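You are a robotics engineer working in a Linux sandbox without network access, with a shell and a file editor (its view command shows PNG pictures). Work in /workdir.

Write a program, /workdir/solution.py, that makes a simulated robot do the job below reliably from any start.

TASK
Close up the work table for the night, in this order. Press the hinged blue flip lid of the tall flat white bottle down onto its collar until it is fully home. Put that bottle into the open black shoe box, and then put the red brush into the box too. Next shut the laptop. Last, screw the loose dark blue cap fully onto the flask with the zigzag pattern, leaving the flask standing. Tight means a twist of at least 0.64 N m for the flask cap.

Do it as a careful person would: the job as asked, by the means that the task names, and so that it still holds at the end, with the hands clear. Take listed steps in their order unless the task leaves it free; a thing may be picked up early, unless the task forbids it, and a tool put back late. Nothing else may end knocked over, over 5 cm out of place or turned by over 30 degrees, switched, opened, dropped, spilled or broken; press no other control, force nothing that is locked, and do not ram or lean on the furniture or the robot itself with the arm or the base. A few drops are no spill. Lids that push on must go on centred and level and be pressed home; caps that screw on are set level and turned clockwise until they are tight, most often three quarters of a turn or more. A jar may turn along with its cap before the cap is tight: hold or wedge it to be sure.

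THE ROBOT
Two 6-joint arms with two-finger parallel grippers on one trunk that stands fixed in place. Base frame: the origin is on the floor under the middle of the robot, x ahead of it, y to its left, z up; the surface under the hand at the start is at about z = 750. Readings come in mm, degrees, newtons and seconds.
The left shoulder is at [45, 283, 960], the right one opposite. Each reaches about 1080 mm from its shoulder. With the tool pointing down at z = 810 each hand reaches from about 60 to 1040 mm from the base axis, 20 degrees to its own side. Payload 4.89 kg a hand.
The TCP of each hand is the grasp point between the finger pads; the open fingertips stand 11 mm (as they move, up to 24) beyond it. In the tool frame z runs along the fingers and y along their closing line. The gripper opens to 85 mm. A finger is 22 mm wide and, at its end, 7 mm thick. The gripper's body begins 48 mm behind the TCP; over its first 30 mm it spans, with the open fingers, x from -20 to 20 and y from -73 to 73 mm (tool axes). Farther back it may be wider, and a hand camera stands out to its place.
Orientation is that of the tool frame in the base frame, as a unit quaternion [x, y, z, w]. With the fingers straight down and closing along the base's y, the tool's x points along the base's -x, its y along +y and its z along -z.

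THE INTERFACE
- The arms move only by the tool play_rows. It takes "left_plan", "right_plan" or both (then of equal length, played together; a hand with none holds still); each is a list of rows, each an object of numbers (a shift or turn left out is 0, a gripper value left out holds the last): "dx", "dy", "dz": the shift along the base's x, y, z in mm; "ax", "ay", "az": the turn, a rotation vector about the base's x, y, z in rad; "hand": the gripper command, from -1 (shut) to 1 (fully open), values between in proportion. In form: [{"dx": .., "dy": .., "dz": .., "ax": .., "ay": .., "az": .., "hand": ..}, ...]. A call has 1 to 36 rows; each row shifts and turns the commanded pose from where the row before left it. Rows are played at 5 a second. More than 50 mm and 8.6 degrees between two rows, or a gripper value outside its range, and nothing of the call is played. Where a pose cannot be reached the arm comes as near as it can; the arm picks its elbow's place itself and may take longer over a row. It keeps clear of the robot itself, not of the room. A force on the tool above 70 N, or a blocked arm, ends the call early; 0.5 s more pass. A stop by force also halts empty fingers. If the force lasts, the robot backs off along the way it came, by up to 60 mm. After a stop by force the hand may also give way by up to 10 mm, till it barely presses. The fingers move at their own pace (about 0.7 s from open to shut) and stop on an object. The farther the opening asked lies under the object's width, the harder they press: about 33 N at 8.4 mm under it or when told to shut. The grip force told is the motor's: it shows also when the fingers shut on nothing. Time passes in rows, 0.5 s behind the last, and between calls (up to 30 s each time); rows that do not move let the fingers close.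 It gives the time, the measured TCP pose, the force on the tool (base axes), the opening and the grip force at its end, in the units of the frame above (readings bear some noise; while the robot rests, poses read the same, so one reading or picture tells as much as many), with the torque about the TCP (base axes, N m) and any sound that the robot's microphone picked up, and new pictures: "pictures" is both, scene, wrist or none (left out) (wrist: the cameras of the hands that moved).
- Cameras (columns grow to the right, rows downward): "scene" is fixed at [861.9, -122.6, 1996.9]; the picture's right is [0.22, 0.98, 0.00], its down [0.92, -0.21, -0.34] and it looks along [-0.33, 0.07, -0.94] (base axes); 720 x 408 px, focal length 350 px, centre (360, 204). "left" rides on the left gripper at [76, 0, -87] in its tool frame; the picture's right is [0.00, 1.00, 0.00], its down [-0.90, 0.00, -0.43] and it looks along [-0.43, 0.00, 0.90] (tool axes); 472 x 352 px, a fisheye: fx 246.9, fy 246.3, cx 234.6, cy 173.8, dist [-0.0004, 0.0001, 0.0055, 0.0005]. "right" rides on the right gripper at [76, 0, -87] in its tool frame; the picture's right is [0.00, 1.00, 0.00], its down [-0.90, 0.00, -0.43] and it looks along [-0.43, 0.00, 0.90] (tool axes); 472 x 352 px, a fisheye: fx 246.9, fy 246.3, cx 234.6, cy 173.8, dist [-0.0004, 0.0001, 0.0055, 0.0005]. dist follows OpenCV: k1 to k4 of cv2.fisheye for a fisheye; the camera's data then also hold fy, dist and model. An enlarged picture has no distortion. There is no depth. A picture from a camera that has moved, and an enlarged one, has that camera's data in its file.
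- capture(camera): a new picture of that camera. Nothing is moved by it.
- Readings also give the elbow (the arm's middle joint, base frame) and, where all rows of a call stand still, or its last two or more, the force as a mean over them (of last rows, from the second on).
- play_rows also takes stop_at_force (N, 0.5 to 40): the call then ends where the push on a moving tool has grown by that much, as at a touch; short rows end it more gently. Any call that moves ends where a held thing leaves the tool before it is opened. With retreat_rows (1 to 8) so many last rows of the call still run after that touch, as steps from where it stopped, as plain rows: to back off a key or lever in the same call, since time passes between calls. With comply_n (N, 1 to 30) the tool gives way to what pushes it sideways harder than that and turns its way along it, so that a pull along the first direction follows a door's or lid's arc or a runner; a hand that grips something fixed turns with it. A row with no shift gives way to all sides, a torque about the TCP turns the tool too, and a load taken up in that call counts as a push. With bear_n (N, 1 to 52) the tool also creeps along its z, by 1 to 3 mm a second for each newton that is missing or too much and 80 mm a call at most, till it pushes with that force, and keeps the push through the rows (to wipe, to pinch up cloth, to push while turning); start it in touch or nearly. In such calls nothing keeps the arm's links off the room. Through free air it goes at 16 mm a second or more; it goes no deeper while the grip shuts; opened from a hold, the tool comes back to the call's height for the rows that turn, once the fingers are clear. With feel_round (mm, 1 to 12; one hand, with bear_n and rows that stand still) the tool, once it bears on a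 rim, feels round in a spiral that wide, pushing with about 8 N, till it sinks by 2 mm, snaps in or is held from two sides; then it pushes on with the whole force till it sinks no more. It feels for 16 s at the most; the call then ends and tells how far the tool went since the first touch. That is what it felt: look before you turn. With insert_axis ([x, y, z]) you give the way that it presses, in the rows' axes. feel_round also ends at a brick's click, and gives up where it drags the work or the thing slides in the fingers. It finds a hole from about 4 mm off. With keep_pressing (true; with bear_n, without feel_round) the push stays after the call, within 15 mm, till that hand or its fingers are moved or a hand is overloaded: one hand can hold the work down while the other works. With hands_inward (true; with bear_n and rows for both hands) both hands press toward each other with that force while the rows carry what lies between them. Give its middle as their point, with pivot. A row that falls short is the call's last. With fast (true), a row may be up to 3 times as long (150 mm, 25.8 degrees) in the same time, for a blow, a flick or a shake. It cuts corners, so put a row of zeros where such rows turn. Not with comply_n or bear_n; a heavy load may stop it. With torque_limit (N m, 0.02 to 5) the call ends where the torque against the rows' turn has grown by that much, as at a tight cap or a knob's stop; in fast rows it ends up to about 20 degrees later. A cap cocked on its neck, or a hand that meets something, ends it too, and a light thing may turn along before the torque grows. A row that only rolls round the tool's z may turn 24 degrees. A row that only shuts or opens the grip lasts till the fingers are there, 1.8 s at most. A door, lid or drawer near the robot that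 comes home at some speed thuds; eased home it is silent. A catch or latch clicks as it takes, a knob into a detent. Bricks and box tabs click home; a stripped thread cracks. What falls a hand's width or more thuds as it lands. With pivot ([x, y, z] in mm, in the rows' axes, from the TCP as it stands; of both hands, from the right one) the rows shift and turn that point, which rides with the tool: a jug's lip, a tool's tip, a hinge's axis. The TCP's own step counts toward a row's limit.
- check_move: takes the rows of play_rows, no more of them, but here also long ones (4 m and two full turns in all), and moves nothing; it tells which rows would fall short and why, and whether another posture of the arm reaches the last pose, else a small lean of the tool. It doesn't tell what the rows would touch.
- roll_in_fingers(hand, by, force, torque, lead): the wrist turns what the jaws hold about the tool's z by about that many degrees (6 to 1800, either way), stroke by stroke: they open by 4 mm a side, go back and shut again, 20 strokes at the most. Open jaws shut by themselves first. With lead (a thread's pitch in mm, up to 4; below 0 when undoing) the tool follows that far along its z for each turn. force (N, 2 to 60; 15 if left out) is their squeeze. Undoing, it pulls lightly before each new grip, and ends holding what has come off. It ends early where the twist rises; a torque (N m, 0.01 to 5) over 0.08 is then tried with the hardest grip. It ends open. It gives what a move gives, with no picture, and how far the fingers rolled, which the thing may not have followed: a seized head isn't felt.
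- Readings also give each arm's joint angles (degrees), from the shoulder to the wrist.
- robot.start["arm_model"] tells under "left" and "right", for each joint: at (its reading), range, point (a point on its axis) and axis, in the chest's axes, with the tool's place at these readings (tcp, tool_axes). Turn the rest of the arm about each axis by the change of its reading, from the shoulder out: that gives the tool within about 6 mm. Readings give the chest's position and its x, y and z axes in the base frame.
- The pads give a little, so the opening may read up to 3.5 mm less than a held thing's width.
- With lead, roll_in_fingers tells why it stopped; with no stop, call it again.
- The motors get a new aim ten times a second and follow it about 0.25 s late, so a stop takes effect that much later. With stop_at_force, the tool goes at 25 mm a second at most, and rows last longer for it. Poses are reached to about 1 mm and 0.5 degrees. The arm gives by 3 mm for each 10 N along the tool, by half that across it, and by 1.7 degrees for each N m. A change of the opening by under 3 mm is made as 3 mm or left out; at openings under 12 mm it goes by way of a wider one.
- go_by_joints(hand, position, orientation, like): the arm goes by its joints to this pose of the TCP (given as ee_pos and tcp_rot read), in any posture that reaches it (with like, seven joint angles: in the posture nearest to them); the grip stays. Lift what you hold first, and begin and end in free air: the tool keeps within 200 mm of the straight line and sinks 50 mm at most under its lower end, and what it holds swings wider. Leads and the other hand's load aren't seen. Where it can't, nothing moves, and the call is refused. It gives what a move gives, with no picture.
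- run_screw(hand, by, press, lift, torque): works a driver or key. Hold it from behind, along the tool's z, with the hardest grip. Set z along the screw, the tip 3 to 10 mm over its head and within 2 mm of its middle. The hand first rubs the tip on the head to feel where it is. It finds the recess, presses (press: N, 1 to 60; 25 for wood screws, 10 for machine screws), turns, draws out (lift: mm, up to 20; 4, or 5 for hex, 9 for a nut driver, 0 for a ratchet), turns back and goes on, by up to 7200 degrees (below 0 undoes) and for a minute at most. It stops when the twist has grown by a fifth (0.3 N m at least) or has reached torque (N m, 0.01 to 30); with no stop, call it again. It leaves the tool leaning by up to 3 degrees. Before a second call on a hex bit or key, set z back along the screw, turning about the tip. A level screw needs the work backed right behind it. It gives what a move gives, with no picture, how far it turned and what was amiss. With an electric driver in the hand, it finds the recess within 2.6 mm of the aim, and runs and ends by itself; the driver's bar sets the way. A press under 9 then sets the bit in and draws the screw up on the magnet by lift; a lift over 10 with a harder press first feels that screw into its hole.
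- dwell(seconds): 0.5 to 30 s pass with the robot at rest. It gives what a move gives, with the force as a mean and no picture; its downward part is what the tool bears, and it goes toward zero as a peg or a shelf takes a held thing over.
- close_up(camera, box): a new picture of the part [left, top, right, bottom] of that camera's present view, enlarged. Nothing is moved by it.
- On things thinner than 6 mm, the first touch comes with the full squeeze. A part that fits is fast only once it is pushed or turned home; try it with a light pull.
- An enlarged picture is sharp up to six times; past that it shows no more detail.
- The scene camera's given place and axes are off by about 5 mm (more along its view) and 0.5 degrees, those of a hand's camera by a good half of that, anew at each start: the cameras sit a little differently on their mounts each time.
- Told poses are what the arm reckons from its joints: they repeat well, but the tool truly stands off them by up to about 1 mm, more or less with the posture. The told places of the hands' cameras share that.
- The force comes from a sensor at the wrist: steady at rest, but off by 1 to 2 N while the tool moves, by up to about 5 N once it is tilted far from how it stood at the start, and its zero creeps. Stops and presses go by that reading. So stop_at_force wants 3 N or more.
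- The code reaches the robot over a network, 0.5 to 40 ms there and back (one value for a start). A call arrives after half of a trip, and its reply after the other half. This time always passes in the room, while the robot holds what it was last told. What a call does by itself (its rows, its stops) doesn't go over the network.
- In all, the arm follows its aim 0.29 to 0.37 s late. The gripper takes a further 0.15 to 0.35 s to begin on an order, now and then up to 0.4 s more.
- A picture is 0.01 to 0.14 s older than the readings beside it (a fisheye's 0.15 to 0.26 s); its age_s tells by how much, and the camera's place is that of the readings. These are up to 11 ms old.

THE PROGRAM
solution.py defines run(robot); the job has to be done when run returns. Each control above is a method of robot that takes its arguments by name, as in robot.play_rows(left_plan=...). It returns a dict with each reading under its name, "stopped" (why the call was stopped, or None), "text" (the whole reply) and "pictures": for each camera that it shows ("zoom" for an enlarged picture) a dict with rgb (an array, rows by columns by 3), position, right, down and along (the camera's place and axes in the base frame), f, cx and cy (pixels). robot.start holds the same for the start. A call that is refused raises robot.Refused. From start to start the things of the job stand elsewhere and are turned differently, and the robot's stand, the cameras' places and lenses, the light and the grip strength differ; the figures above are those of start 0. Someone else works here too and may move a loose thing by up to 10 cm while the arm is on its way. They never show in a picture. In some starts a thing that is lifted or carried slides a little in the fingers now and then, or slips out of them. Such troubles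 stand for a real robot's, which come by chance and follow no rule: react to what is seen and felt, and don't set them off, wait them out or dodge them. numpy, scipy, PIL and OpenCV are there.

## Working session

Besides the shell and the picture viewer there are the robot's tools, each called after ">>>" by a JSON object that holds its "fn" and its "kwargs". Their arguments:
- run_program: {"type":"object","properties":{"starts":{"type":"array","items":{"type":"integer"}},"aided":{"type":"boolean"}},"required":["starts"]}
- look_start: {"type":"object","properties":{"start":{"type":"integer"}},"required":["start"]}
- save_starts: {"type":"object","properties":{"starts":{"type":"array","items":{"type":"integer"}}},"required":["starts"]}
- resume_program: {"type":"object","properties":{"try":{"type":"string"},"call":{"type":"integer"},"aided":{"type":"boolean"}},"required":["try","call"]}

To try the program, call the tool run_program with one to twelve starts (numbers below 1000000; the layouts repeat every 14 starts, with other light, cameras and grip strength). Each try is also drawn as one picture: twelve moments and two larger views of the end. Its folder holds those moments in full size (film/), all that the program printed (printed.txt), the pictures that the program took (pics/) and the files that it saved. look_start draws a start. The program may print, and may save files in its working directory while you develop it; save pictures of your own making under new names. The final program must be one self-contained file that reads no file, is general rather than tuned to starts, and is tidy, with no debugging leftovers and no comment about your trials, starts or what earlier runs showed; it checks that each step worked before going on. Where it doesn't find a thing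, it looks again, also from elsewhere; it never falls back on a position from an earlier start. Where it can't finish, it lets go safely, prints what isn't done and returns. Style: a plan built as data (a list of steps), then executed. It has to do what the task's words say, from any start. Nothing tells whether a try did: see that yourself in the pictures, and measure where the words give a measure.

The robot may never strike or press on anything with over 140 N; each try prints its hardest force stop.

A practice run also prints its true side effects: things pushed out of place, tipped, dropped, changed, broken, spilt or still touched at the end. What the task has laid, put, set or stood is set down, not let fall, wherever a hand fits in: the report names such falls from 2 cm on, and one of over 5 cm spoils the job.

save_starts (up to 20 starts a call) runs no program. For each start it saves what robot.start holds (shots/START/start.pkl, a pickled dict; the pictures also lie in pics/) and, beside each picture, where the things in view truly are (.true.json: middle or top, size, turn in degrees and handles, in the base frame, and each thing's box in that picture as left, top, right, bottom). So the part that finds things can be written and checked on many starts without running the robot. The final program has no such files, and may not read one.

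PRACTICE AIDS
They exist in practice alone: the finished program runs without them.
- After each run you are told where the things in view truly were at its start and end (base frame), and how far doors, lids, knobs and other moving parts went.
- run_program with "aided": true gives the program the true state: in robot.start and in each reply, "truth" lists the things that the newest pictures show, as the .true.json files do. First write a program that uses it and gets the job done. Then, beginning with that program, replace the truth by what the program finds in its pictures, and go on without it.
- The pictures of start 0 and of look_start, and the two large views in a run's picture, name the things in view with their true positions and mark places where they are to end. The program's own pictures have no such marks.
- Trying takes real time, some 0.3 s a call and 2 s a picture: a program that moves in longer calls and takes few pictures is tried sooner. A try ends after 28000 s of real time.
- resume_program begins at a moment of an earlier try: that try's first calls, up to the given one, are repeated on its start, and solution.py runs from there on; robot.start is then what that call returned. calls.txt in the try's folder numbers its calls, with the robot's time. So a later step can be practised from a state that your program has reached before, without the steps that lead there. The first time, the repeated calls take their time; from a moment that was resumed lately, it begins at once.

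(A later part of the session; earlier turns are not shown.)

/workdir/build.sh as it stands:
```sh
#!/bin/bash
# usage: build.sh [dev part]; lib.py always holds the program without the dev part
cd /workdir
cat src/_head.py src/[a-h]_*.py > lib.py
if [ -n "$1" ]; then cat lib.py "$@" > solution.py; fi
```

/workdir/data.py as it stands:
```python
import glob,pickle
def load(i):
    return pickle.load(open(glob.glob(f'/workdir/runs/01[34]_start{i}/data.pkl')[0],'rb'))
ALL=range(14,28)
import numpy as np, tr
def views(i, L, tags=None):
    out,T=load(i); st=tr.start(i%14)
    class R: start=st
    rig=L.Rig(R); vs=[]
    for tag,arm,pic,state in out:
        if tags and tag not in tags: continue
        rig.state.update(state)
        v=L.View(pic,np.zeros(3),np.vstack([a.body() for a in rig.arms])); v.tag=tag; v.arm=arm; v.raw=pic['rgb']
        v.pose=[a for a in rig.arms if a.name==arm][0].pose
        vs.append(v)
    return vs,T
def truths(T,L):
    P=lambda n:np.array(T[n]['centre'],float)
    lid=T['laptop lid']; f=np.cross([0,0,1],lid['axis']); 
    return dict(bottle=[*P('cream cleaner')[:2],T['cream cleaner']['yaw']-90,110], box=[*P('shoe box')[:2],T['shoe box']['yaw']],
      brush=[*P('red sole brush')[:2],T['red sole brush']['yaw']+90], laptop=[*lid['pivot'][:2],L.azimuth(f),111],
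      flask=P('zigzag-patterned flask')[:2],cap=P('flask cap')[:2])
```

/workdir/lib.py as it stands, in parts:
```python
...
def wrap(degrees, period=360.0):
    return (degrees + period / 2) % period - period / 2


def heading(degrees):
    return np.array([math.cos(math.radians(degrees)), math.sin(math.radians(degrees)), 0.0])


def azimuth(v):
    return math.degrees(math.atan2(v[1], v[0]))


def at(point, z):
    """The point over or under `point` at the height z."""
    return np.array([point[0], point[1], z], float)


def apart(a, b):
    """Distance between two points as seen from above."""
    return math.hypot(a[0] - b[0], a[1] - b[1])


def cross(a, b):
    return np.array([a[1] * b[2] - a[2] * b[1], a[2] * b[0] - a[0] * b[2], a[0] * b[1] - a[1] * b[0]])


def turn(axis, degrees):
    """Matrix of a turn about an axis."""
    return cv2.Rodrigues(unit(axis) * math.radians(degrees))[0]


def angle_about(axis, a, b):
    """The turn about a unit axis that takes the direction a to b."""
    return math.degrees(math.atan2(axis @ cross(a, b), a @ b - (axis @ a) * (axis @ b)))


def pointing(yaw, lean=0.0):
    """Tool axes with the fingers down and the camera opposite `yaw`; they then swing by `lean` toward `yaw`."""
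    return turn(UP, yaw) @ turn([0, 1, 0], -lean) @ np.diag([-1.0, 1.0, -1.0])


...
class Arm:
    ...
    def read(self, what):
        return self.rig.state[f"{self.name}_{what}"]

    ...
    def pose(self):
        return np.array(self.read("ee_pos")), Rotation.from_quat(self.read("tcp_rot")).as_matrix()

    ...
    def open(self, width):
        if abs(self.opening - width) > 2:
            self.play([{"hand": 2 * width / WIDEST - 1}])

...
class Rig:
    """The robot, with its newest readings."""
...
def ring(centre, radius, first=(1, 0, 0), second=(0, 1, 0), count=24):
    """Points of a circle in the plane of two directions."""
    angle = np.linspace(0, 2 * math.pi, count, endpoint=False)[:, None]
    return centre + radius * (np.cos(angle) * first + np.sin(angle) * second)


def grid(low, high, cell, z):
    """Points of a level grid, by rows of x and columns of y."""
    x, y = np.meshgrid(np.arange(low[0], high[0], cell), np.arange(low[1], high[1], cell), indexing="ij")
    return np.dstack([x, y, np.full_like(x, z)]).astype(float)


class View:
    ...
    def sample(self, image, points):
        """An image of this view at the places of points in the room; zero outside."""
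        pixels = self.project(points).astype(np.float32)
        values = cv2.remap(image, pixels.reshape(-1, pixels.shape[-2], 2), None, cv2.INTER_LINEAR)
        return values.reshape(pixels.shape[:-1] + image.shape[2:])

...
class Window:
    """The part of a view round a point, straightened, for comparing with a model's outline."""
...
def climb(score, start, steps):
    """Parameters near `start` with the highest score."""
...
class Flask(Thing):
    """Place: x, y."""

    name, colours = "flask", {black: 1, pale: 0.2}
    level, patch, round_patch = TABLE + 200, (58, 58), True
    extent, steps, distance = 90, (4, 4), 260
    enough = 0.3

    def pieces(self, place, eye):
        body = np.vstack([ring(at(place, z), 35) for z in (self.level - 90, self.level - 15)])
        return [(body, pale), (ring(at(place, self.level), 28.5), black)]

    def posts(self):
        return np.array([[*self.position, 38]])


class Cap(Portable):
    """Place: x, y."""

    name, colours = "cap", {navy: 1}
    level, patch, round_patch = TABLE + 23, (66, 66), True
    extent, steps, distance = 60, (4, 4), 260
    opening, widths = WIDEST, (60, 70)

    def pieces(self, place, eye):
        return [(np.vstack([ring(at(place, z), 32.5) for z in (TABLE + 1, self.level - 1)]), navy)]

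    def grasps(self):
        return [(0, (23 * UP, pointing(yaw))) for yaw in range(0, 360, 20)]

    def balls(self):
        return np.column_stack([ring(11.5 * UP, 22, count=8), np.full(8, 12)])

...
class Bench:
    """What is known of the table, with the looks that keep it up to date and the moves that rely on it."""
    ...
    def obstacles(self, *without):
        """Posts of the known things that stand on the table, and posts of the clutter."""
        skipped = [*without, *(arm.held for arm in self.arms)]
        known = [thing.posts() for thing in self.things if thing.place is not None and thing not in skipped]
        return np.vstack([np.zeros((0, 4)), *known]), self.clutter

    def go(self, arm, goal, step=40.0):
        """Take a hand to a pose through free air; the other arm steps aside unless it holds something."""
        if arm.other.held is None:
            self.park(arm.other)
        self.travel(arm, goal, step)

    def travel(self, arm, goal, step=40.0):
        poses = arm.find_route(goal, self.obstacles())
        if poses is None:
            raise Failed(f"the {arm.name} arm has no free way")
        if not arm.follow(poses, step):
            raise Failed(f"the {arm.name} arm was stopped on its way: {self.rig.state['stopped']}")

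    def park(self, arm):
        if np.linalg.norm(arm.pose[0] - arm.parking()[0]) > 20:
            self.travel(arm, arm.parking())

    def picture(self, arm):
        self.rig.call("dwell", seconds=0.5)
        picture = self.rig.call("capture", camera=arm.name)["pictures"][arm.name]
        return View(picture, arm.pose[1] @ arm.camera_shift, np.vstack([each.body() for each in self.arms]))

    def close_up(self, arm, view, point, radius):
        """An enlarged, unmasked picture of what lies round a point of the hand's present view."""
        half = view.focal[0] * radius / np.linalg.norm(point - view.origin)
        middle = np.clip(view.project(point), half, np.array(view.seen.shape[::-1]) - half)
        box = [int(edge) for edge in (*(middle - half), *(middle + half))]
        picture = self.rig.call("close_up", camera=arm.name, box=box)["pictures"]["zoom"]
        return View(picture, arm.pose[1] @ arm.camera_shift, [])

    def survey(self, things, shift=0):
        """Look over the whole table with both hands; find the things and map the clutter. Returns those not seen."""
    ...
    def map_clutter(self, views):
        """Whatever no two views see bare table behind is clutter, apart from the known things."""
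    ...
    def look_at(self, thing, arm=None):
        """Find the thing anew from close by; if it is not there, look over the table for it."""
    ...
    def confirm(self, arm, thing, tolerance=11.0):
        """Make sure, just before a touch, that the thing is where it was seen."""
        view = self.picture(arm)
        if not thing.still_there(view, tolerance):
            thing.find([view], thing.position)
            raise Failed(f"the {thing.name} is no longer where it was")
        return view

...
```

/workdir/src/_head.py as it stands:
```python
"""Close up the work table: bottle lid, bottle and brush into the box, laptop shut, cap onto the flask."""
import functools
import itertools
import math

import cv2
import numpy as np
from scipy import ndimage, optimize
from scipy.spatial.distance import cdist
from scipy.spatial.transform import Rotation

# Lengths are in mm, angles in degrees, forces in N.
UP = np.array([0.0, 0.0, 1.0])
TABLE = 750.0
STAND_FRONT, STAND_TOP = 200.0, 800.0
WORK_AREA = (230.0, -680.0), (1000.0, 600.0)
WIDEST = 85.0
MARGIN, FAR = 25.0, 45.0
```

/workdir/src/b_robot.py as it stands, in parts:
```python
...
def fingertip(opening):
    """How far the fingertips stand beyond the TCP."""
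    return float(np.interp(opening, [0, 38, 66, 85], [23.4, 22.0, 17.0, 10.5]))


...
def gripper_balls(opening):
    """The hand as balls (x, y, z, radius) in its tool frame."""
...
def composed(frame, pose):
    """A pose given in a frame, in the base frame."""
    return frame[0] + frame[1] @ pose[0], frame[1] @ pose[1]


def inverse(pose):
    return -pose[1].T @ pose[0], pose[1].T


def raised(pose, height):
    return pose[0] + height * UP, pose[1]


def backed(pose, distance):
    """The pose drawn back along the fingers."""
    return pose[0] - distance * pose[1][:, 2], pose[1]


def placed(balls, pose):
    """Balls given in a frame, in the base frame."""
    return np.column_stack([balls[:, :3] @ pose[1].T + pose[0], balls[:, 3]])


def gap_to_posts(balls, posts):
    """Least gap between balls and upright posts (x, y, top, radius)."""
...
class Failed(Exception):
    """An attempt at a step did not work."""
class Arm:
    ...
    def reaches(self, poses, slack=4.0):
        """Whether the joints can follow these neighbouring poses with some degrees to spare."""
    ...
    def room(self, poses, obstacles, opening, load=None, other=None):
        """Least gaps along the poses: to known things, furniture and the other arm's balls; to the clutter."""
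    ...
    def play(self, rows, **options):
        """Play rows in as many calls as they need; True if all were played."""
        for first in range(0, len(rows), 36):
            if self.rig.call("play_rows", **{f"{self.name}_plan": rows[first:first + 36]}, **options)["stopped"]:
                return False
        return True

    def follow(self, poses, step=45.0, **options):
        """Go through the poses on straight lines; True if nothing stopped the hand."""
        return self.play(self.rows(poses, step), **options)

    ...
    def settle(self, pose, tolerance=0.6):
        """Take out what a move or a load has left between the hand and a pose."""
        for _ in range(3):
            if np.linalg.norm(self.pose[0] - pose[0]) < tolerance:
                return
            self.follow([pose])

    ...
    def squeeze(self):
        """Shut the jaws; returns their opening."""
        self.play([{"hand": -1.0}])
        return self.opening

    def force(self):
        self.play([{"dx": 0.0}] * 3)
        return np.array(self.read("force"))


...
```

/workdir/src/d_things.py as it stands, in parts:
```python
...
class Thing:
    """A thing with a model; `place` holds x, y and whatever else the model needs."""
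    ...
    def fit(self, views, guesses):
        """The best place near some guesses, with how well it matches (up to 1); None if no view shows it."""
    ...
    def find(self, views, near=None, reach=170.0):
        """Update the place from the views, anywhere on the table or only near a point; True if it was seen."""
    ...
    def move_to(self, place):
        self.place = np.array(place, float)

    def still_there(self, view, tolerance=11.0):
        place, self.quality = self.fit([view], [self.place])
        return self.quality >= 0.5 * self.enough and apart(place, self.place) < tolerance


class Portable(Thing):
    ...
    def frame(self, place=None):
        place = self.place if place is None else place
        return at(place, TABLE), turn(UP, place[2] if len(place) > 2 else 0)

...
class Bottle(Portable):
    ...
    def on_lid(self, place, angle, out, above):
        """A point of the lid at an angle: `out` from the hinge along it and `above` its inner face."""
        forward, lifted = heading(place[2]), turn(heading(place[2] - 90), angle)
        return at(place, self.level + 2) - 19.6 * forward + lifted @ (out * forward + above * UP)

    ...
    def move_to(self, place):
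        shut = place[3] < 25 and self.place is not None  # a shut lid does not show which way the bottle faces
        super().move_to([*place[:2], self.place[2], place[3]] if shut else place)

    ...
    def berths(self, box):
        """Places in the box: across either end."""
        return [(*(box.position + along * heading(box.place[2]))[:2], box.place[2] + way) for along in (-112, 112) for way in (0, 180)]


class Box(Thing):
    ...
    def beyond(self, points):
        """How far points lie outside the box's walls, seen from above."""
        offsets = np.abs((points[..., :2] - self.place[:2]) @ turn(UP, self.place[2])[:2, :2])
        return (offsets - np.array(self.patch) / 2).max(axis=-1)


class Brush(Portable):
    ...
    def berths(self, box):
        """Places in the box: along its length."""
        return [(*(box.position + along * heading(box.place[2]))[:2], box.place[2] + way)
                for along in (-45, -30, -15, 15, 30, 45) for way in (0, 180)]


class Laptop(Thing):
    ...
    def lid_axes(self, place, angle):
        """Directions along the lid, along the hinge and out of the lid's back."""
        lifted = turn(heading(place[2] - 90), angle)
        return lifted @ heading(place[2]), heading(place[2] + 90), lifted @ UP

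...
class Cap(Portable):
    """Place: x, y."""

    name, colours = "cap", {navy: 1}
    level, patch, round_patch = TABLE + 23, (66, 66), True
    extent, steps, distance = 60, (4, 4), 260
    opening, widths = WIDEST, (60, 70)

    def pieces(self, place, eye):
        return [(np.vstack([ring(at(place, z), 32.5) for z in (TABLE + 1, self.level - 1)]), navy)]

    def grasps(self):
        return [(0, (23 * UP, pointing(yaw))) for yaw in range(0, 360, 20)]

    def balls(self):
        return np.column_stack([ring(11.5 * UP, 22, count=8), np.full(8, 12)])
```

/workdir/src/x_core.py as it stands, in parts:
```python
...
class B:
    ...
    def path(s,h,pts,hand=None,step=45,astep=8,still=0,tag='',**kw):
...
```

```bash
cd /workdir; python3 - <<'EOF'
s=open('src/d_things.py').read()
s=s.replace('''        return np.array([[*self.position, 38]])
''','''        return np.array([[*self.position, 38]])

    def mouth(self, view):
        """The middle of the mouth, from the inner edge of its bright rim in one enlarged view; None if unclear."""
        centre, radii = self.position, np.arange(19, 39, 0.1)
        spokes = ring(np.zeros(3), 1, count=90)
        for _ in range(2):
            grey = view.sample(view.grey, centre + spokes[:, None] * radii[:, None])
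            rise = ndimage.gaussian_filter1d(np.log(grey + 0.25), 3, axis=1, order=1)
            peaks = (rise == ndimage.maximum_filter1d(rise, 15, axis=1)) & (rise > 0.5 * rise.max(axis=1, keepdims=True))
            edge = centre + spokes * radii[peaks.argmax(axis=1), None]
            circle = optimize.least_squares(lambda c, edge=edge: np.hypot(*(edge[:, :2] - c[:2]).T) - c[2],
                                            [*centre[:2], self.MOUTH], loss="cauchy", f_scale=0.3)
            centre = at(circle.x, self.level)
        self.inl=(np.abs(circle.fun) < 0.5).mean(); self.r=circle.x[2]
        if (np.abs(circle.fun) < 0.5).mean() < 0.6 or abs(circle.x[2] - self.MOUTH) > 2.5:
            return None
        return view.origin + (centre - view.origin) * self.MOUTH / circle.x[2]
''').replace('''    enough = 0.3
''','''    enough = 0.3
    MOUTH = 28.7
''')
open('src/d_things.py','w').write(s)
EOF
./build.sh
cat > tmp/t15.py <<'EOF'
import sys,time; sys.path.insert(0,'/workdir')
from data import *
import lib as L, cv2
np.set_printoptions(precision=2,suppress=True,linewidth=200)
rs=[]
for i in ALL:
    vs,T=views(i,L,('flask_zoom',)); tt=truths(T,L); f=L.Flask(); f.place=tt['flask']+[2,-2]; ms=[]; line=''
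    for v in vs:
        m=f.mouth(v); ms.append(m); line+=f' inl {f.inl:.2f} r {f.r:.2f} tool-err {v.pose[1].T@(m-L.at(tt["flask"],950))}'; rs.append(f.r)
    print(i,np.mean(ms,0)-L.at(tt['flask'],950),line)
print(np.mean(rs))
EOF
python3 tmp/t15.py
```

```text
14 [-0.2  -0.27 10.38]  inl 1.00 r 31.09 tool-err [  5.73  -2.41 -10.44] inl 1.00 r 31.06 tool-err [  6.35  -1.97 -10.36]
15 [ 0.24 -0.18  5.37]  inl 0.93 r 29.87 tool-err [ 3.79 -0.59 -5.34] inl 1.00 r 29.88 tool-err [ 4.37 -0.75 -5.4 ]
16 [-0.2  -0.51  6.42]  inl 0.99 r 30.15 tool-err [ 5.21  1.99 -6.58] inl 1.00 r 30.07 tool-err [ 5.93  2.84 -6.23]
17 [-0.17  0.33  7.21]  inl 0.96 r 30.32 tool-err [ 6.68 -2.75 -7.27] inl 1.00 r 30.28 tool-err [ 5.98 -2.95 -7.16]Traceback (most recent call last):
  File "/workdir/tmp/t15.py", line 9, in <module>
    m=f.mouth(v); ms.append(m); line+=f' inl {f.inl:.2f} r {f.r:.2f} tool-err {v.pose[1].T@(m-L.at(tt["flask"],950))}'; rs.append(f.r)
                                                                                            ~^~~~~~~~~~~~~~~~~~~~~~
TypeError: unsupported operand type(s) for -: 'NoneType' and 'float'
```

```bash
cd /workdir; sed -i 's/MOUTH = 28.7/MOUTH = 30.2/; s/np.arange(19, 39, 0.1)/np.arange(20, 41, 0.1)/' src/d_things.py; ./build.sh; python3 tmp/t15.py
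```

```text
14 [-0.25 -0.28  3.82]  inl 1.00 r 31.09 tool-err [ 2.06 -2.59 -3.87] inl 1.00 r 31.06 tool-err [ 2.68 -2.12 -3.78]
15 [ 0.23 -0.19 -1.47]  inl 0.94 r 29.88 tool-err [ 0.05 -0.63  1.48] inl 1.00 r 29.88 tool-err [ 0.63 -0.79  1.47]
16 [-0.24 -0.52 -0.42]  inl 0.99 r 30.15 tool-err [1.52 2.1  0.24] inl 1.00 r 30.07 tool-err [2.24 2.99 0.62]
17 [-0.2   0.32  0.45]  inl 0.96 r 30.32 tool-err [ 3.05 -2.9  -0.52] inl 1.00 r 30.28 tool-err [ 2.34 -3.08 -0.39]
18 [-0.36  0.38 10.26]  inl 0.93 r 32.61 tool-err [  3.37   0.05 -10.13] inl 1.00 r 32.67 tool-err [  2.33   0.08 -10.39]
19 [-0.4  -0.53  3.79]  inl 0.92 r 31.06 tool-err [-0.28 -0.69 -3.8 ] inl 1.00 r 31.06 tool-err [ 0.21  0.54 -3.77]
20 [-0.14 -0.42  5.85]  inl 0.93 r 31.59 tool-err [ 2.97 -1.29 -5.99] inl 1.00 r 31.52 tool-err [ 3.39 -0.49 -5.71]
21 [0.27 0.06 5.19]  inl 0.91 r 31.35 tool-err [ 0.85 -0.34 -5.03] inl 1.00 r 31.43 tool-err [ 1.1  -0.78 -5.35]
22 [0.3  0.1  1.93]  inl 0.94 r 30.61 tool-err [ 2.14  0.57 -1.82] inl 1.00 r 30.66 tool-err [ 2.33 -0.01 -2.04]
23 [ 0.07 -0.95  1.87]  inl 0.93 r 30.60 tool-err [ 0.66 -2.78 -1.8 ] inl 1.00 r 30.64 tool-err [ 2.23 -1.72 -1.95]
24 [-0.09  0.09 -4.74]  inl 0.92 r 29.13 tool-err [-2.8  -1.03  4.97] inl 1.00 r 29.23 tool-err [-3.04 -0.98  4.52]
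25 [-0.55  0.13  6.26]  inl 1.00 r 31.63 tool-err [ 4.29 -0.04 -6.19] inl 0.97 r 31.67 tool-err [ 4.25  1.1  -6.36]
26 [-0.21 -0.21  4.87]  inl 0.98 r 31.41 tool-err [ 5.38  0.53 -5.25] inl 1.00 r 31.23 tool-err [ 5.54  1.04 -4.49]
27 [-0.42  0.14  3.12]  inl 1.00 r 30.90 tool-err [ 4.48  1.   -3.1 ] inl 1.00 r 30.91 tool-err [ 3.79  1.58 -3.14]
30.879779444003276
```

```bash
cd /workdir; sed -i 's/MOUTH = 30.2/MOUTH = 30.9/; /self.inl=/d' src/d_things.py
cat >> src/d_things.py <<'EOF'

    def middle_in(self, view, guess, axes):
        """From one enlarged view near the fingers: the middle of the cap's top, and the direction of its axis."""
        window = Window(view, guess, 62, 360)

        def shape(change):
            tipped = turn(axes[:, 1], change[3]) @ axes
            return guess + change[:3], tipped

        def match(change):
            top, tipped = shape(change)
            rims = [ring(top + depth * tipped[:, 2], radius, tipped[:, 0], tipped[:, 1], 48) for depth, radius in self.PROFILE]
            return window.match([(np.vstack(rims), navy)], [navy])[0]

        change = climb(lambda change: match(change)[0], np.zeros(4), (3, 3, 3, 4))
        votes, _, whole = match(change)
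        top, tipped = shape(change)
        return (top, -tipped[:, 2]) if votes > 0.5 * whole else None
EOF
sed -i 's/    opening, widths = WIDEST, (60, 70)/&\n    PROFILE = (0, 31), (2, 33), (23, 33)  # depth under its top and radius/' src/d_things.py
cat > src/f_steps.py <<'EOF'


# --------------------------------------------------------------------------- picking up and setting down

def approach(bench, arm, thing, pose):
    """Go to the standoff behind a pose, check that the thing is still there, and feel the rest of the way."""
    start = backed(pose, thing.standoff)
    bench.go(arm, start)
    bench.confirm(arm, thing)
    if not arm.follow([pose], 10, stop_at_force=5):
        arm.follow([start], 15)
        raise Failed(f"the fingers met something on their way to the {thing.name}")


def pick(bench, arm, thing, grasp):
    """Take the thing with a grasp given in its frame, and lift it clear."""
    pose = composed(thing.frame(), grasp)
    arm.open(thing.opening)
    approach(bench, arm, thing, pose)
    if not thing.widths[0] <= arm.squeeze() <= thing.widths[1]:
        width = arm.opening
        arm.open(thing.opening)
        arm.follow([backed(pose, thing.standoff)], 15)
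        raise Failed(f"the jaws shut to {width:.0f} mm, not on the {thing.name}")
    arm.held, arm.grasp, arm.load = thing, grasp, placed(thing.balls(), inverse(grasp))
    leaning = pose[1][2, 2] > -0.99
    clear = clear_above(bench, arm, backed(pose, thing.standoff if leaning else 10))
    arm.follow([backed(pose, 10)], 5) and arm.follow([backed(pose, thing.standoff), clear] if leaning else [clear], 20)
    still_held(arm)


def still_held(arm):
    if not arm.held.widths[0] <= arm.opening <= arm.held.widths[1]:
        thing, arm.held, arm.load = arm.held, None, arm.load[:0]
        thing.move_to([*composed(arm.pose, inverse(arm.grasp))[0][:2], *thing.place[2:]])
        raise Failed(f"the {thing.name} slipped out of the fingers")


def clear_above(bench, arm, pose):
    """The lowest pose straight above at which hand and load have the full margin to the known things."""
    poses = [raised(pose, height) for height in range(30, 260, 15)]
    gaps = [arm.room([each], bench.obstacles(), arm.opening, arm.load)[0] for each in poses]
    return poses[int(np.argmax(np.minimum(gaps, MARGIN + 5)))]


def carry(bench, arm, goal):
    try:
        bench.go(arm, goal, 28)
    finally:
        still_held(arm)


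def set_down(bench, arm, place):
    """From above a place, lower the held thing until it stands, let go and draw back."""
    thing = arm.held
    pose = composed(thing.frame(place), arm.grasp)
    above = arm.pose
    if arm.follow([raised(pose, 22)], 10, stop_at_force=4):
        arm.follow([raised(pose, -12)], 3, stop_at_force=4)
    still_held(arm)
    if arm.pose[0][2] > pose[0][2] + 35:
        arm.follow([above], 15)
        still_held(arm)
        raise Failed(f"the {thing.name} met something on its way down")
    arm.open(min(arm.opening + 18, WIDEST))
    arm.held, arm.load = None, arm.load[:0]
    thing.place = np.array([*place, *thing.place[len(place):]])
    arm.follow([backed(arm.pose, 70)], 15)


def rate_place(bench, arm, thing, grasp, place):
    pose = composed(thing.frame(place), grasp)
    load = placed(thing.balls(), inverse(grasp))
    if not arm.reaches([raised(pose, height) for height in range(0, 161, 40)]):
        return -math.inf
    return bench.rating(arm, [pose], thing.widths[1] + 12, thing, load=load)


def free_places(bench, thing, near):
    """Places on the bare table with room all round, nearest first; the thing keeps its direction."""
    points = grid(*WORK_AREA, 10, TABLE)[::3, ::3][bench.table[::3, ::3] > 110]
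    posts = np.vstack(bench.obstacles(thing))
    balls = placed(thing.balls(), (np.zeros(3), thing.frame()[1]))
    points = sorted(points, key=lambda point: apart(point, near))
    free = (point for point in points if gap_to_posts(balls + [*point, 0], posts) >= 30)
    return [(*point[:2], *thing.place[2:3]) for point in itertools.islice(free, 0, 90, 3)]


def rated_grasps(bench, thing):
    """(rating, arm, grasp) of the ways to take a thing, best first."""
    found = []
    for arm, (bonus, grasp) in itertools.product(bench.arms, thing.grasps()):
        pose = composed(thing.frame(), grasp)
        poses = [backed(pose, distance) for distance in (0, thing.standoff / 2, thing.standoff)]
        found.append((bonus + bench.rating(arm, poses, thing.opening, thing), arm, grasp))
    return sorted((each for each in found if each[0] > -math.inf), key=lambda each: -each[0])


def rated_berths(bench, arm, thing, grasp):
    """(rating, place) in the box; the end that is farther from the flask is preferred."""
    return [(rate_place(bench, arm, thing, grasp, berth) + 0.02 * apart(berth, bench.flask.place), berth) for berth in thing.berths(bench.box)]


def put_in_box(bench, thing):
    """Put a thing into the box; first move it to a free place if no grasp suits both where it is and the box."""
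    bench.look_at(bench.box)
    for last_chance in (False, False, True):
        bench.map_clutter(bench.look_at(thing)) if False else bench.look_at(thing)
        grasps = rated_grasps(bench, thing)
        direct = [(min(rating, max(rated_berths(bench, arm, thing, grasp))[0]) + 0.1 * rating, arm, grasp) for rating, arm, grasp in grasps[:24]]
        if last_chance or max((each[0] for each in direct), default=0) > ROOMY:
            break
        arm, grasp = best(grasps, f"take the {thing.name}")
        place, = best([(rate_place(bench, arm, thing, grasp, place) + rate_place(bench, arm, thing, thing.grasps()[0][1], place)
                        - 0.05 * apart(place, thing.place), place) for place in free_places(bench, thing, thing.place)], f"lay the {thing.name} down")
        pick(bench, arm, thing, grasp)
        carry(bench, arm, clear_above(bench, arm, composed(thing.frame(place), grasp)))
        set_down(bench, arm, place)
    arm, grasp = best(direct, f"put the {thing.name} into the box")
    pick(bench, arm, thing, grasp)
    for _ in range(3):
        berth, = best(rated_berths(bench, arm, thing, grasp), f"put the {thing.name} into the box")
        carry(bench, arm, clear_above(bench, arm, composed(thing.frame(berth), grasp)))
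        view = bench.picture(arm)
        if bench.box.still_there(view):
            return set_down(bench, arm, berth)
        bench.box.find([view], bench.box.position)
    raise Failed("the box is no longer where it was")


def is_in_box(bench, thing):
    bench.look_at(thing)
    return bench.box.beyond(placed(thing.balls(), thing.frame())).max() < 0


# --------------------------------------------------------------------------- the two lids

def shut_flip_lid(bench):
    """Tip the lid over with the flat side of the shut fingers, then press it home."""
    bottle = bench.bottle
    bench.look_at(bottle)
    forward = heading(bottle.place[2])
    first = float(np.clip(bottle.place[3] + 10, 25, 90))
    points = [bottle.on_lid(bottle.place, angle, 32, 8) - 11 * forward + fingertip(0) * UP for angle in np.linspace(first, 18, 6)]
    points.insert(0, points[0] - 22 * forward - 5 * UP if first > 75 else points[0] + 12 * (UP - forward))
    choices = []
    for arm, (bonus, way) in itertools.product(bench.arms, ((5, 180), (0, 0))):
        poses = [(point, pointing(bottle.place[2] + way)) for point in [points[0] + 60 * UP, *points]]
        choices.append((bonus + bench.rating(arm, poses, 0, bottle), arm, poses))
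    arm, poses = best(choices, "reach the flip lid")
    bench.go(arm, poses[0])
    bench.confirm(arm, bottle)
    arm.squeeze()
    try:
        if not arm.follow(poses[1:2], 10, stop_at_force=4):
            raise Failed("the fingers met something behind the flip lid")
        bench.confirm(arm, bottle)
        arm.follow(poses[2:], 4)
        if arm.shift(-22 * UP, 2, stop_at_force=4):
            raise Failed("the fingers found no lid to press")
        arm.play([{"dx": 0.0}] * 8, bear_n=36)
        above = arm.pose[0][2] - fingertip(0) - (bottle.level + 10)
    finally:
        arm.follow([(at(arm.pose[0], poses[0][0][2]), arm.pose[1])], 15)
    print(f"  the flip lid was pressed down to {above:+.1f} mm from home")
    if abs(above) > 2.5:
        raise Failed("the flip lid did not go home")


def flip_lid_is_shut(bench):
    bench.look_at(bench.bottle)
    return bench.bottle.place[3] < 15


def shut_laptop(bench):
    """Push the back of the lid along its arc with the shut fingers, and press it down at the end."""
    laptop = bench.laptop
    bench.look_at(laptop)

    def pose(angle, out, aside, last_lean):
        along, across, back = laptop.lid_axes(laptop.place, angle)
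        lean = np.interp(angle, [0, 70], [last_lean, 0])
        rot = pointing(laptop.place[2], lean)
        edge = [-11 * math.tanh((angle - lean) / 10), 0, fingertip(0)]
        return laptop.position + out * along + aside * across + 6 * back - rot @ edge, rot

    choices = []
    for arm, out, aside, last_lean in itertools.product(bench.arms, (190, 160), (0, -50, 50, -100, 100), (25, 40)):
        poses = [pose(angle, out, aside, last_lean) for angle in np.linspace(max(laptop.place[3], 0) + 16, 7, 13)]
        poses.insert(0, raised(poses[0], 85))
        choices.append((bench.rating(arm, poses, 0, laptop) - 0.03 * abs(aside) + 0.1 * out, arm, poses))
    arm, poses = best(choices, "reach the laptop's lid")
    bench.go(arm, poses[0])
    bench.confirm(arm, laptop, 18)
    arm.squeeze()
    try:
        if not arm.follow(poses[1:2], 10, stop_at_force=5) or not arm.follow(poses[2:], 10, stop_at_force=25):
            raise Failed("the hand met something while it pushed the laptop's lid")
        arm.shift(-45 * UP, 3, stop_at_force=10)
        above = placed(gripper_balls(0), arm.pose)[:, 2].min() - 7 - (TABLE + 24)
    finally:
        arm.shift(60 * UP, 15)
    print(f"  the laptop's lid was pressed down to {above:+.1f} mm from shut")
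    laptop.place[3] = 0
    if abs(above) > 7:
        raise Failed("the laptop's lid did not come down onto its base")


def laptop_is_shut(bench):
    bench.look_at(bench.laptop)
    return bench.laptop.place[3] < 12
EOF
cat > src/g_cap.py <<'EOF'


# --------------------------------------------------------------------------- the flask's cap

def beside_mouth(flask, yaw):
    """A pose from which the camera looks down into the mouth, past a cap in the fingers."""
    return flask.position + 70 * heading(yaw) + 60 * UP, pointing(yaw)


def turning_poses(arm, flask):
    """Poses on the cap through one clockwise stroke of the wrist."""
    return [(flask.position + 25 * UP, pointing(arm.bearing(flask.position) + turned)) for turned in range(110, -111, -20)]


def holding_poses(flask, yaw, lean):
    pose = backed((at(flask.place, TABLE + 110), pointing(yaw, lean)), 3)
    return [backed(pose, distance) for distance in (130, 90, 45, 0)]


def rated_holds(bench, holder):
    """(rating, poses) of the ways to hold the flask from the side, out of the way of the hand that turns."""
    flask, turner = bench.flask, holder.other
    strokes = turning_poses(turner, flask)
    if not turner.reaches([raised(pose, 70) for pose in strokes]) or not turner.reaches(strokes):
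        return []
    swept = np.vstack([turner.balls(pose, WIDEST) for pose in strokes[::2]])
    found = []
    for yaw, lean in itertools.product(range(0, 360, 10), (68, 60)):
        poses = holding_poses(flask, yaw, lean)
        found.append((bench.rating(holder, poses, WIDEST, flask, bench.cap, other=swept) + 0.3 * lean, poses))
    return found


def see_mouth(bench, arm):
    """The mouth's middle as this hand's camera sees it now, with the view; the middle is None if it is not there."""
    flask, view = bench.flask, bench.picture(arm)
    place, _ = flask.fit([view], [flask.place])
    if place is None or apart(place, flask.place) > 15:
        return None, view
    flask.move_to(place)
    return flask.mouth(bench.close_up(arm, view, flask.position, 50)), view


def measure_mouth(bench, arm):
    """Two looks from opposite sides give the mouth's true place and the error in the camera's."""
    flask, seen = bench.flask, []
    bearing = arm.bearing(flask.position)
    for yaw in (bearing - 80, bearing + 100):
        pose = beside_mouth(flask, yaw)
        (carry if arm.held else Bench.go)(bench, arm, pose)
        middle, _ = see_mouth(bench, arm)
        if middle is None:
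            raise Failed("the flask is no longer where it was")
        seen.append(middle)
    if apart(*seen) > 20:
        raise Failed("the flask moved between two looks")
    flask.move_to(np.mean(seen, axis=0)[:2])
    arm.camera_shift = arm.camera_shift + arm.pose[1].T @ (flask.position - seen[-1])
    return pose


def set_cap_on(bench):
    """Take the cap and set it on the flask, centred and level."""
    flask, cap = bench.flask, bench.cap
    bench.look_at(flask)
    choices = [(max(rated_holds(bench, arm.other), key=lambda each: each[0], default=(-math.inf,))[0] + rating, arm)
               for rating, arm, _ in {each[1]: each for each in rated_grasps(bench, cap)[::-1]}.values()]
    arm, = best(choices, "turn the cap while the other hand holds the flask")
    bench.turner = arm
    lookout = measure_mouth(bench, arm)
    bench.look_at(cap, arm)
    _, grasp = best([(rating + 2 * np.trace(grasp[1].T @ lookout[1]), who, grasp)
                     for rating, who, grasp in rated_grasps(bench, cap) if who is arm], "take the cap")
    pick(bench, arm, cap, grasp)
    carry(bench, arm, lookout)
    middle, view = see_mouth(bench, arm)
    if middle is None:
        raise Failed("the flask is no longer where it was")
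    flask.move_to(middle[:2])
    zoom = bench.close_up(arm, view, arm.pose[0] + 8 * arm.pose[1][:, 2], 52)
    in_hand = cap.middle_in(zoom, *arm.pose)
    if in_hand is None:
        raise Failed("the cap cannot be seen in the fingers")
    top, axis = in_hand
    offset, tilt = arm.pose[1].T @ (top - arm.pose[0]), angle_about(arm.pose[1][:, 1], UP, axis)
    print("  cap in hand", offset.round(2), round(tilt, 1))
    rot = lookout[1]
    seated = flask.position + 27 * UP - rot @ offset, rot
    arm.follow([raised(seated, 33), raised(seated, 10)], 15)
    still_held(arm)
    arm.settle(raised(seated, 10), 0.3)
    arm.follow([raised(seated, -10)], 2, stop_at_force=5)
    still_held(arm)
    print("  touched at", (arm.pose[0] - seated[0]).round(1), arm.read("force"))
    arm.play([{"az": -0.1}] * 5, bear_n=8, torque_limit=0.3)
    print("  turned at", (arm.pose[0] - seated[0]).round(1), arm.read("force"), arm.read("moment"))
    arm.open(WIDEST)
    arm.held, arm.load = None, arm.load[:0]
    cap.place = flask.place.copy()
    arm.follow([raised(seated, 50)], 15)


def tighten_cap(bench):
    flask, cap, turner = bench.flask, bench.cap, bench.turner
    holder = turner.other
    poses, = best(rated_holds(bench, holder), "hold the flask")
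    holder.open(WIDEST)
    bench.travel(holder, poses[0])
    if not holder.follow(poses[-1:], 10, stop_at_force=5):
        raise Failed("the fingers met something on their way to the flask")
    print("  holding", holder.squeeze(), holder.force())
    holder.held = flask
    strokes = turning_poses(turner, flask)
    turner.follow([(turner.pose[0], strokes[0][1])])
    view = bench.picture(turner)
    top, axis = cap.middle_in(bench.close_up(turner, view, flask.position + 20 * UP, 52), flask.position + 27 * UP, turner.pose[1])
    print("  cap on flask", (top - flask.position).round(1), axis.round(2))
    total = 0
    for stroke in range(4):
        turner.follow([(at(top, flask.level + 25), strokes[0][1])], 10, stop_at_force=6)
        turner.squeeze()
        before = turner.pose
        done = not turner.play([{"az": -math.radians(8)}] * 27, bear_n=6, torque_limit=0.8)
        total += (-angle_about(UP, before[1][:, 0], turner.pose[1][:, 0]) + 20) % 360 - 20
        print("  stroke", round(total), (turner.pose[0] - before[0]).round(1), turner.read("force"), turner.read("moment"), bench.rig.state["stopped"])
        if done:
            print("  rest", turner.force(), turner.read("moment"))
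        turner.open(WIDEST)
        if done:
            break
        turner.follow([(turner.pose[0], pose[1]) for pose in strokes[::-1]])
    turner.shift(60 * UP, 15)
    holder.open(WIDEST)
    holder.follow(poses[:1], 15)
    holder.held = None
    for arm in bench.arms:
        bench.park(arm)
EOF
cat > src/h_plan.py <<'EOF'


# --------------------------------------------------------------------------- the plan

def find_everything(bench):
    missing = bench.things
    for shift in (0, 30, 60):
        missing = missing and bench.survey(missing, shift)
    if missing:
        raise Failed("not found: " + ", ".join(thing.name for thing in missing))


Step = collections.namedtuple("Step", "task act check")

PLAN = [
    Step("find the things on the table", find_everything, None),
    Step("press the bottle's flip lid home", shut_flip_lid, flip_lid_is_shut),
    Step("put the bottle into the box", lambda bench: put_in_box(bench, bench.bottle), lambda bench: is_in_box(bench, bench.bottle)),
    Step("put the brush into the box", lambda bench: put_in_box(bench, bench.brush), lambda bench: is_in_box(bench, bench.brush)),
    Step("shut the laptop", shut_laptop, laptop_is_shut),
    Step("set the cap on the flask", set_cap_on, None),
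    Step("screw the cap tight", tighten_cap, None),
]


def carry_out(bench, step):
    """Attempt a step until its check passes; True if it did."""
    for _ in range(2):
        try:
            step.act(bench)
            if step.check is None or step.check(bench):
                return True
            print("  the check shows that it is not done")
        except Failed as trouble:
            print(f"  {trouble}")
            if any(arm.held for arm in bench.arms):
                return False
    return False


def run(robot):
    bench = Bench(robot)
    for number, step in enumerate(PLAN):
        print(f"{number + 1}. {step.task}")
        if not carry_out(bench, step):
            print("Not done: " + "; ".join(each.task for each in PLAN[number:]))
            return
    print("Done.")
EOF
sed -i 's/^import functools/import collections\nimport functools/; s/^MARGIN, FAR = 25.0, 45.0/&\nROOMY = 48.0/' src/_head.py
sed -i 's/        bench.map_clutter(bench.look_at(thing)) if False else bench.look_at(thing)/        bench.look_at(thing)/' src/f_steps.py
cat > src/dev.py <<'EOF'


# ---- dev only
import pickle as _pk, time as _tm
_T = {}; _LOG = []; _N = [0]
def _truth(name):
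    T = _T; P = lambda n: np.array(T[n]['centre'], float)
    try:
        if name == 'bottle': return np.array([*P('cream cleaner')[:2], T['cream cleaner']['yaw'] - 90, T['cream cleaner flip lid']['now']])
        if name == 'box': return np.array([*P('shoe box')[:2], T['shoe box']['yaw']])
        if name == 'brush': return np.array([*P('red sole brush')[:2], T['red sole brush']['yaw'] + 90])
        if name == 'laptop': return np.array([*T['laptop lid']['pivot'][:2], azimuth(np.cross(UP, T['laptop lid']['axis'])), T['laptop lid']['now']])
        if name == 'flask': return P('zigzag-patterned flask')[:2]
        if name == 'cap': return P('flask cap')[:2]
    except KeyError: return None
_WATCH = ('cream cleaner', 'shoe box', 'red sole brush', 'zigzag-patterned flask', 'flask cap', 'pump collar', 'steel bowl')
_call = Rig.call
def _logged(self, name, **a):
    r = _call(self, name, **a); _N[0] += 1
    for t in r.get('truth', []):
        o = _T.get(t['name'])
        if o and t['name'] in _WATCH and (np.abs(np.subtract(o['centre'], t['centre'])).max() > 1.5 or abs(o.get('tilt', 0) - t.get('tilt', 0)) > 1 or abs(wrap(o['yaw'] - t['yaw'])) > 2):
            print(f"      [truth {_N[0]}] {t['name']} {o['centre']} -> {t['centre']} yaw {o['yaw']}->{t['yaw']} tilt {t.get('tilt')}")
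        _T[t['name']] = t
    heard = [x for x in r['text'].split('\n') if x.startswith('heard')]
    if r.get('stopped') or heard: print(f"      [call {_N[0]} t={r.get('time')}] {str(r.get('stopped'))[:110]} {heard or ''}")
    if r.get('pictures'):
        _LOG.append((_N[0], name, a, r['pictures'], {k: v for k, v in self.state.items() if k not in ('pictures', 'truth')}, dict(_T), [(x.camera_shift, x.load) for x in self.arms]))
    return r
Rig.call = _logged
_find = Thing.find
def _found(self, views, *a, **k):
    ok = _find(self, views, *a, **k); t = _truth(self.name); e = ''
    if ok and t is not None:
        e = self.place[:len(t)] - t
        if len(e) > 2: e[2] = wrap(e[2], 180 if self.name == 'box' else 360)
        e = f'err {e.round(1)}'
    print(f"    [find {_N[0]}] {self.name} {len(views)}v {ok} q{self.quality:.2f} {None if self.place is None else self.place.round(0)} {e}")
    return ok
Thing.find = _found
_best = best
def best(choices, what):
    choices = list(choices); c = max(choices, key=lambda e: e[0], default=(-math.inf,))
    print(f"    [best] {what}: {c[0]:.0f} of {sum(e[0] > -math.inf for e in choices)}/{len(choices)}", [e.name for e in c if isinstance(e, Arm)])
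    return _best(choices, what)
_run = run
def run(robot):
    np.set_printoptions(suppress=True, linewidth=200)
    for t in robot.start.get('truth', []): _T[t['name']] = t
    t0 = _tm.process_time()
    try: _run(robot)
    finally:
        print('cpu', round(_tm.process_time() - t0)); _pk.dump(_LOG, open('log.pkl', 'wb'))
EOF
./build.sh src/dev.py; python3 -c "import solution"
```

```text
(no output)
```

>>> {"fn": "run_program", "kwargs": {"starts": [1], "aided": true}}

```text
start 1: the program ran to its end; ended at 298 s after 156 calls; force stops 0; side effects: red brush is still touched; picture: runs/015_start1/film.png
truly, at the start (base frame, mm): cream cleaner flip lid middle [514.0, 150.0, 974.0], turned to 110.0 degrees (shut 0.0, open 150.0); cream cleaner middle [543.0, 141.0, 853.0], turned 74.0 degrees; shoe box middle [435.0, 434.0, 808.0], turned -165.0 degrees; red sole brush middle [676.0, 9.0, 770.0], turned 78.0 degrees; laptop lid middle [728.0, 268.0, 866.0], turned to 111.0 degrees (shut 0.0, open 111.0); zigzag-patterned flask middle [453.0, -151.0, 850.0], turned 52.0 degrees; foam cleaner pump middle [646.0, 77.0, 908.0], slid to -0.0 (shut 0.0, open 13.0); pump collar middle [650.0, 79.0, 823.0], turned -60.0 degrees; steel bowl middle [687.0, -144.0, 798.0], turned 90.0 degrees
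truly, at the end (base frame, mm): cream cleaner flip lid middle [540.0, 464.0, 964.0], turned to -0.0 degrees (shut 0.0, open 150.0); cream cleaner middle [539.0, 464.0, 857.0], turned 106.0 degrees; shoe box middle [435.0, 434.0, 808.0], turned -165.0 degrees; red sole brush middle [408.0, -50.0, 810.0], turned 78.0 degrees; laptop lid middle [728.0, 268.0, 866.0], turned to 111.0 degrees (shut 0.0, open 111.0); zigzag-patterned flask middle [453.0, -151.0, 850.0], turned 52.0 degrees; foam cleaner bottle middle [650.0, 79.0, 812.0], turned -60.0 degrees; pump collar middle [650.0, 79.0, 823.0], turned -60.0 degrees; flask cap middle [450.0, -350.0, 761.0], turned 90.0 degrees; foam cleaner pump middle [646.0, 77.0, 908.0], slid to -0.0 (shut 0.0, open 13.0); steel bowl middle [687.0, -144.0, 798.0], turned 90.0 degrees; long-handled scouring brush middle [832.0, 38.0, 767.0], turned 83.0 degrees
truly, parts that move: cream cleaner flip lid turns from 0 (shut) to 150 (open) degrees: 110 at the start, -0 to 110 on the way, -0 at the end; laptop lid turns from 0 (shut) to 111 (open) degrees: 111 at the start, 111 to 111 on the way, 111 at the end; foam cleaner pump slides from 0 (shut) to 13 (open) mm: -0 at the start, -0 to -0 on the way, -0 at the end; tongue of the black right trainer turns from 0 (shut) to 50 (open) degrees: -0 at the start, -0 to -0 on the way, -0 at the end; tongue of the black left trainer turns from 0 (shut) to 50 (open) degrees: -0 at the start, -0 to -0 on the way, -0 at the end; laptop esc key slides from 0 (shut) to 2 (open) mm: -0 at the start, -0 to -0 on the way, -0 at the end; laptop f one key slides from 0 (shut) to 2 (open) mm: -0 at the start, -0 to -0 on the way, -0 at the end; laptop f two key slides from 0 (shut) to 2 (open) mm: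 -0 at the start, -0 to -0 on the way, -0 at the end
7.] err [ 0.5 -0.6  0.5 -7. ]
3. put the bottle into the box
    [find 72] box 3v True q0.93 [434. 434.  15.] err [-0.8  0.4  0.2]
    [find 81] bottle 3v True q0.79 [544. 140. 344. -12.] err [  0.6  -0.8   0.5 -11.9]
    [best] put the bottle into the box: 66 of 2/4 ['left']
      [truth 88] cream cleaner [543.0, 141.0, 853.0] -> [542.0, 141.0, 863.0] yaw 74.0->74.0 tilt 0
      [truth 89] cream cleaner [542.0, 141.0, 863.0] -> [542.0, 142.0, 893.0] yaw 74.0->74.0 tilt 1
    [best] put the bottle into the box: 62 of 4/4 []
      [truth 90] cream cleaner [542.0, 142.0, 893.0] -> [541.0, 465.0, 1003.0] yaw 74.0->105.0 tilt 0
      [truth 93] cream cleaner [541.0, 465.0, 1003.0] -> [540.0, 464.0, 875.0] yaw 105.0->105.0 tilt 0
      [truth 94] cream cleaner [540.0, 464.0, 875.0] -> [540.0, 464.0, 857.0] yaw 105.0->105.0 tilt 0
      [call 94 t=179.4] stopped in row 9 (left hand): the force on the tool changed by as much as was asked; the commanded pose now li 
    [find 106] bottle 3v True q0.80 [540. 464.  15. -25.] err [  0.9  -0.5  -0.8 -25. ]
4. put the brush into the box
    [find 115] box 3v True q0.70 [434. 435.  15.] err [-1.3  1.   0.4]
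    [find 124] brush 3v True q0.89 [678.   9. 169.] err [ 1.7 -0.4  0.5]
    [best] take the brush: 16 of 26/26 ['left']
    [best] lay the brush down: 105 of 2/9 []
      [truth 131] red sole brush [676.0, 9.0, 770.0] -> [672.0, 10.0, 779.0] yaw 79.0->79.0 tilt 0
      [truth 132] red sole brush [672.0, 10.0, 779.0] -> [640.0, 16.0, 894.0] yaw 79.0->79.0 tilt 0
      [truth 133] red sole brush [640.0, 16.0, 894.0] -> [408.0, -50.0, 801.0] yaw 79.0->78.0 tilt 0
      [truth 134] red sole brush [408.0, -50.0, 801.0] -> [408.0, -49.0, 793.0] yaw 78.0->79.0 tilt 0
      [truth 135] red sole brush [408.0, -49.0, 793.0] -> [409.0, -50.0, 770.0] yaw 79.0->79.0 tilt 0
      [call 135 t=252.7] stopped in row 10 (left hand): the force on the tool changed by as much as was asked; the commanded pose now l 
    [find 148] brush 3v True q0.75 [410. -50. 169.] err [ 0.6 -0.4 -0.4]
    [best] put the brush into the box: 64 of 10/24 ['right']
      [truth 155] red sole brush [409.0, -50.0, 770.0] -> [409.0, -50.0, 781.0] yaw 79.0->79.0 tilt 0
      [truth 156] red sole brush [409.0, -50.0, 781.0] -> [408.0, -50.0, 810.0] yaw 79.0->78.0 tilt 0
    [best] put the brush into the box: 62 of 2/12 []
  the right arm has no free way
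Not done: put the brush into the box; shut the laptop; set the cap on the flask; screw the cap tight
cpu 11
```

```bash
cd /workdir; cut -c1-190 runs/015_start1/printed.txt | head -30; ls src runs | tr '\n' ' '
```

```text
1. find the things on the table
    [find 32] bottle 10v True q0.64 [543. 143. -17. 111.] err [ 0.1  2.4 -0.8  0.9]
    [find 32] box 10v True q0.92 [436. 432.  15.] err [ 0.8 -2.1 -0.1]
    [find 32] brush 10v True q0.84 [677.  11. 170.] err [1.4 2.5 1.7]
    [find 32] laptop 10v True q0.67 [953. 197. 163. 115.] err [184.3 -59.6 179.1   4.2]
    [find 32] flask 10v True q0.76 [ 451. -148.] err [-1.6  3.1]
    [find 32] cap 10v True q0.62 [ 448. -347.] err [-1.9  2.8]
2. press the bottle's flip lid home
    [find 41] bottle 3v True q0.83 [542. 141. 344. 106.] err [-0.9 -0.1 -0.5 -4.4]
    [best] reach the flip lid: 66 of 3/4 ['right']
      [call 51 t=92.7] stopped in row 8 (right hand): the force on the tool changed by as much as was asked; the commanded pose now l ['heard: click']
  the flip lid was pressed down to +0.0 mm from home
    [find 63] bottle 3v True q0.79 [543. 140. 344.  -7.] err [ 0.5 -0.6  0.5 -7. ]
3. put the bottle into the box
    [find 72] box 3v True q0.93 [434. 434.  15.] err [-0.8  0.4  0.2]
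    [find 81] bottle 3v True q0.79 [544. 140. 344. -12.] err [  0.6  -0.8   0.5 -11.9]
    [best] put the bottle into the box: 66 of 2/4 ['left']
      [truth 88] cream cleaner [543.0, 141.0, 853.0] -> [542.0, 141.0, 863.0] yaw 74.0->74.0 tilt 0
      [truth 89] cream cleaner [542.0, 141.0, 863.0] -> [542.0, 142.0, 893.0] yaw 74.0->74.0 tilt 1
    [best] put the bottle into the box: 62 of 4/4 []
      [truth 90] cream cleaner [542.0, 142.0, 893.0] -> [541.0, 465.0, 1003.0] yaw 74.0->105.0 tilt 0
      [truth 93] cream cleaner [541.0, 465.0, 1003.0] -> [540.0, 464.0, 875.0] yaw 105.0->105.0 tilt 0
      [truth 94] cream cleaner [540.0, 464.0, 875.0] -> [540.0, 464.0, 857.0] yaw 105.0->105.0 tilt 0
      [call 94 t=179.4] stopped in row 9 (left hand): the force on the tool changed by as much as was asked; the commanded pose now li 
    [find 106] bottle 3v True q0.80 [540. 464.  15. -25.] err [  0.9  -0.5  -0.8 -25. ]
4. put the brush into the box
    [find 115] box 3v True q0.70 [434. 435.  15.] err [-1.3  1.   0.4]
    [find 124] brush 3v True q0.89 [678.   9. 169.] err [ 1.7 -0.4  0.5]
    [best] take the brush: 16 of 26/26 ['left']
    [best] lay the brush down: 105 of 2/9 []
runs: 002_start1 003_start0 004_start12 005_start0 006_start0 007_start0 008_start0 009_start7 010_start7 011_start5 012_start0 012_start1 013_start14 013_start15 013_start16 013_start17 013_start18 013_start19 013_start20 014_start21 014_start22 014_start23 014_start24 014_start25 014_start26 014_start27 015_start1  src: _head.py a_geometry.py b_robot.py c_view.py d1.py d_things.py dev.py e1.py e2.py e3.py e4.py e5.py e6.py e7.py e_bench.py f_steps.py g_cap.py h_plan.py x_core.py 
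```

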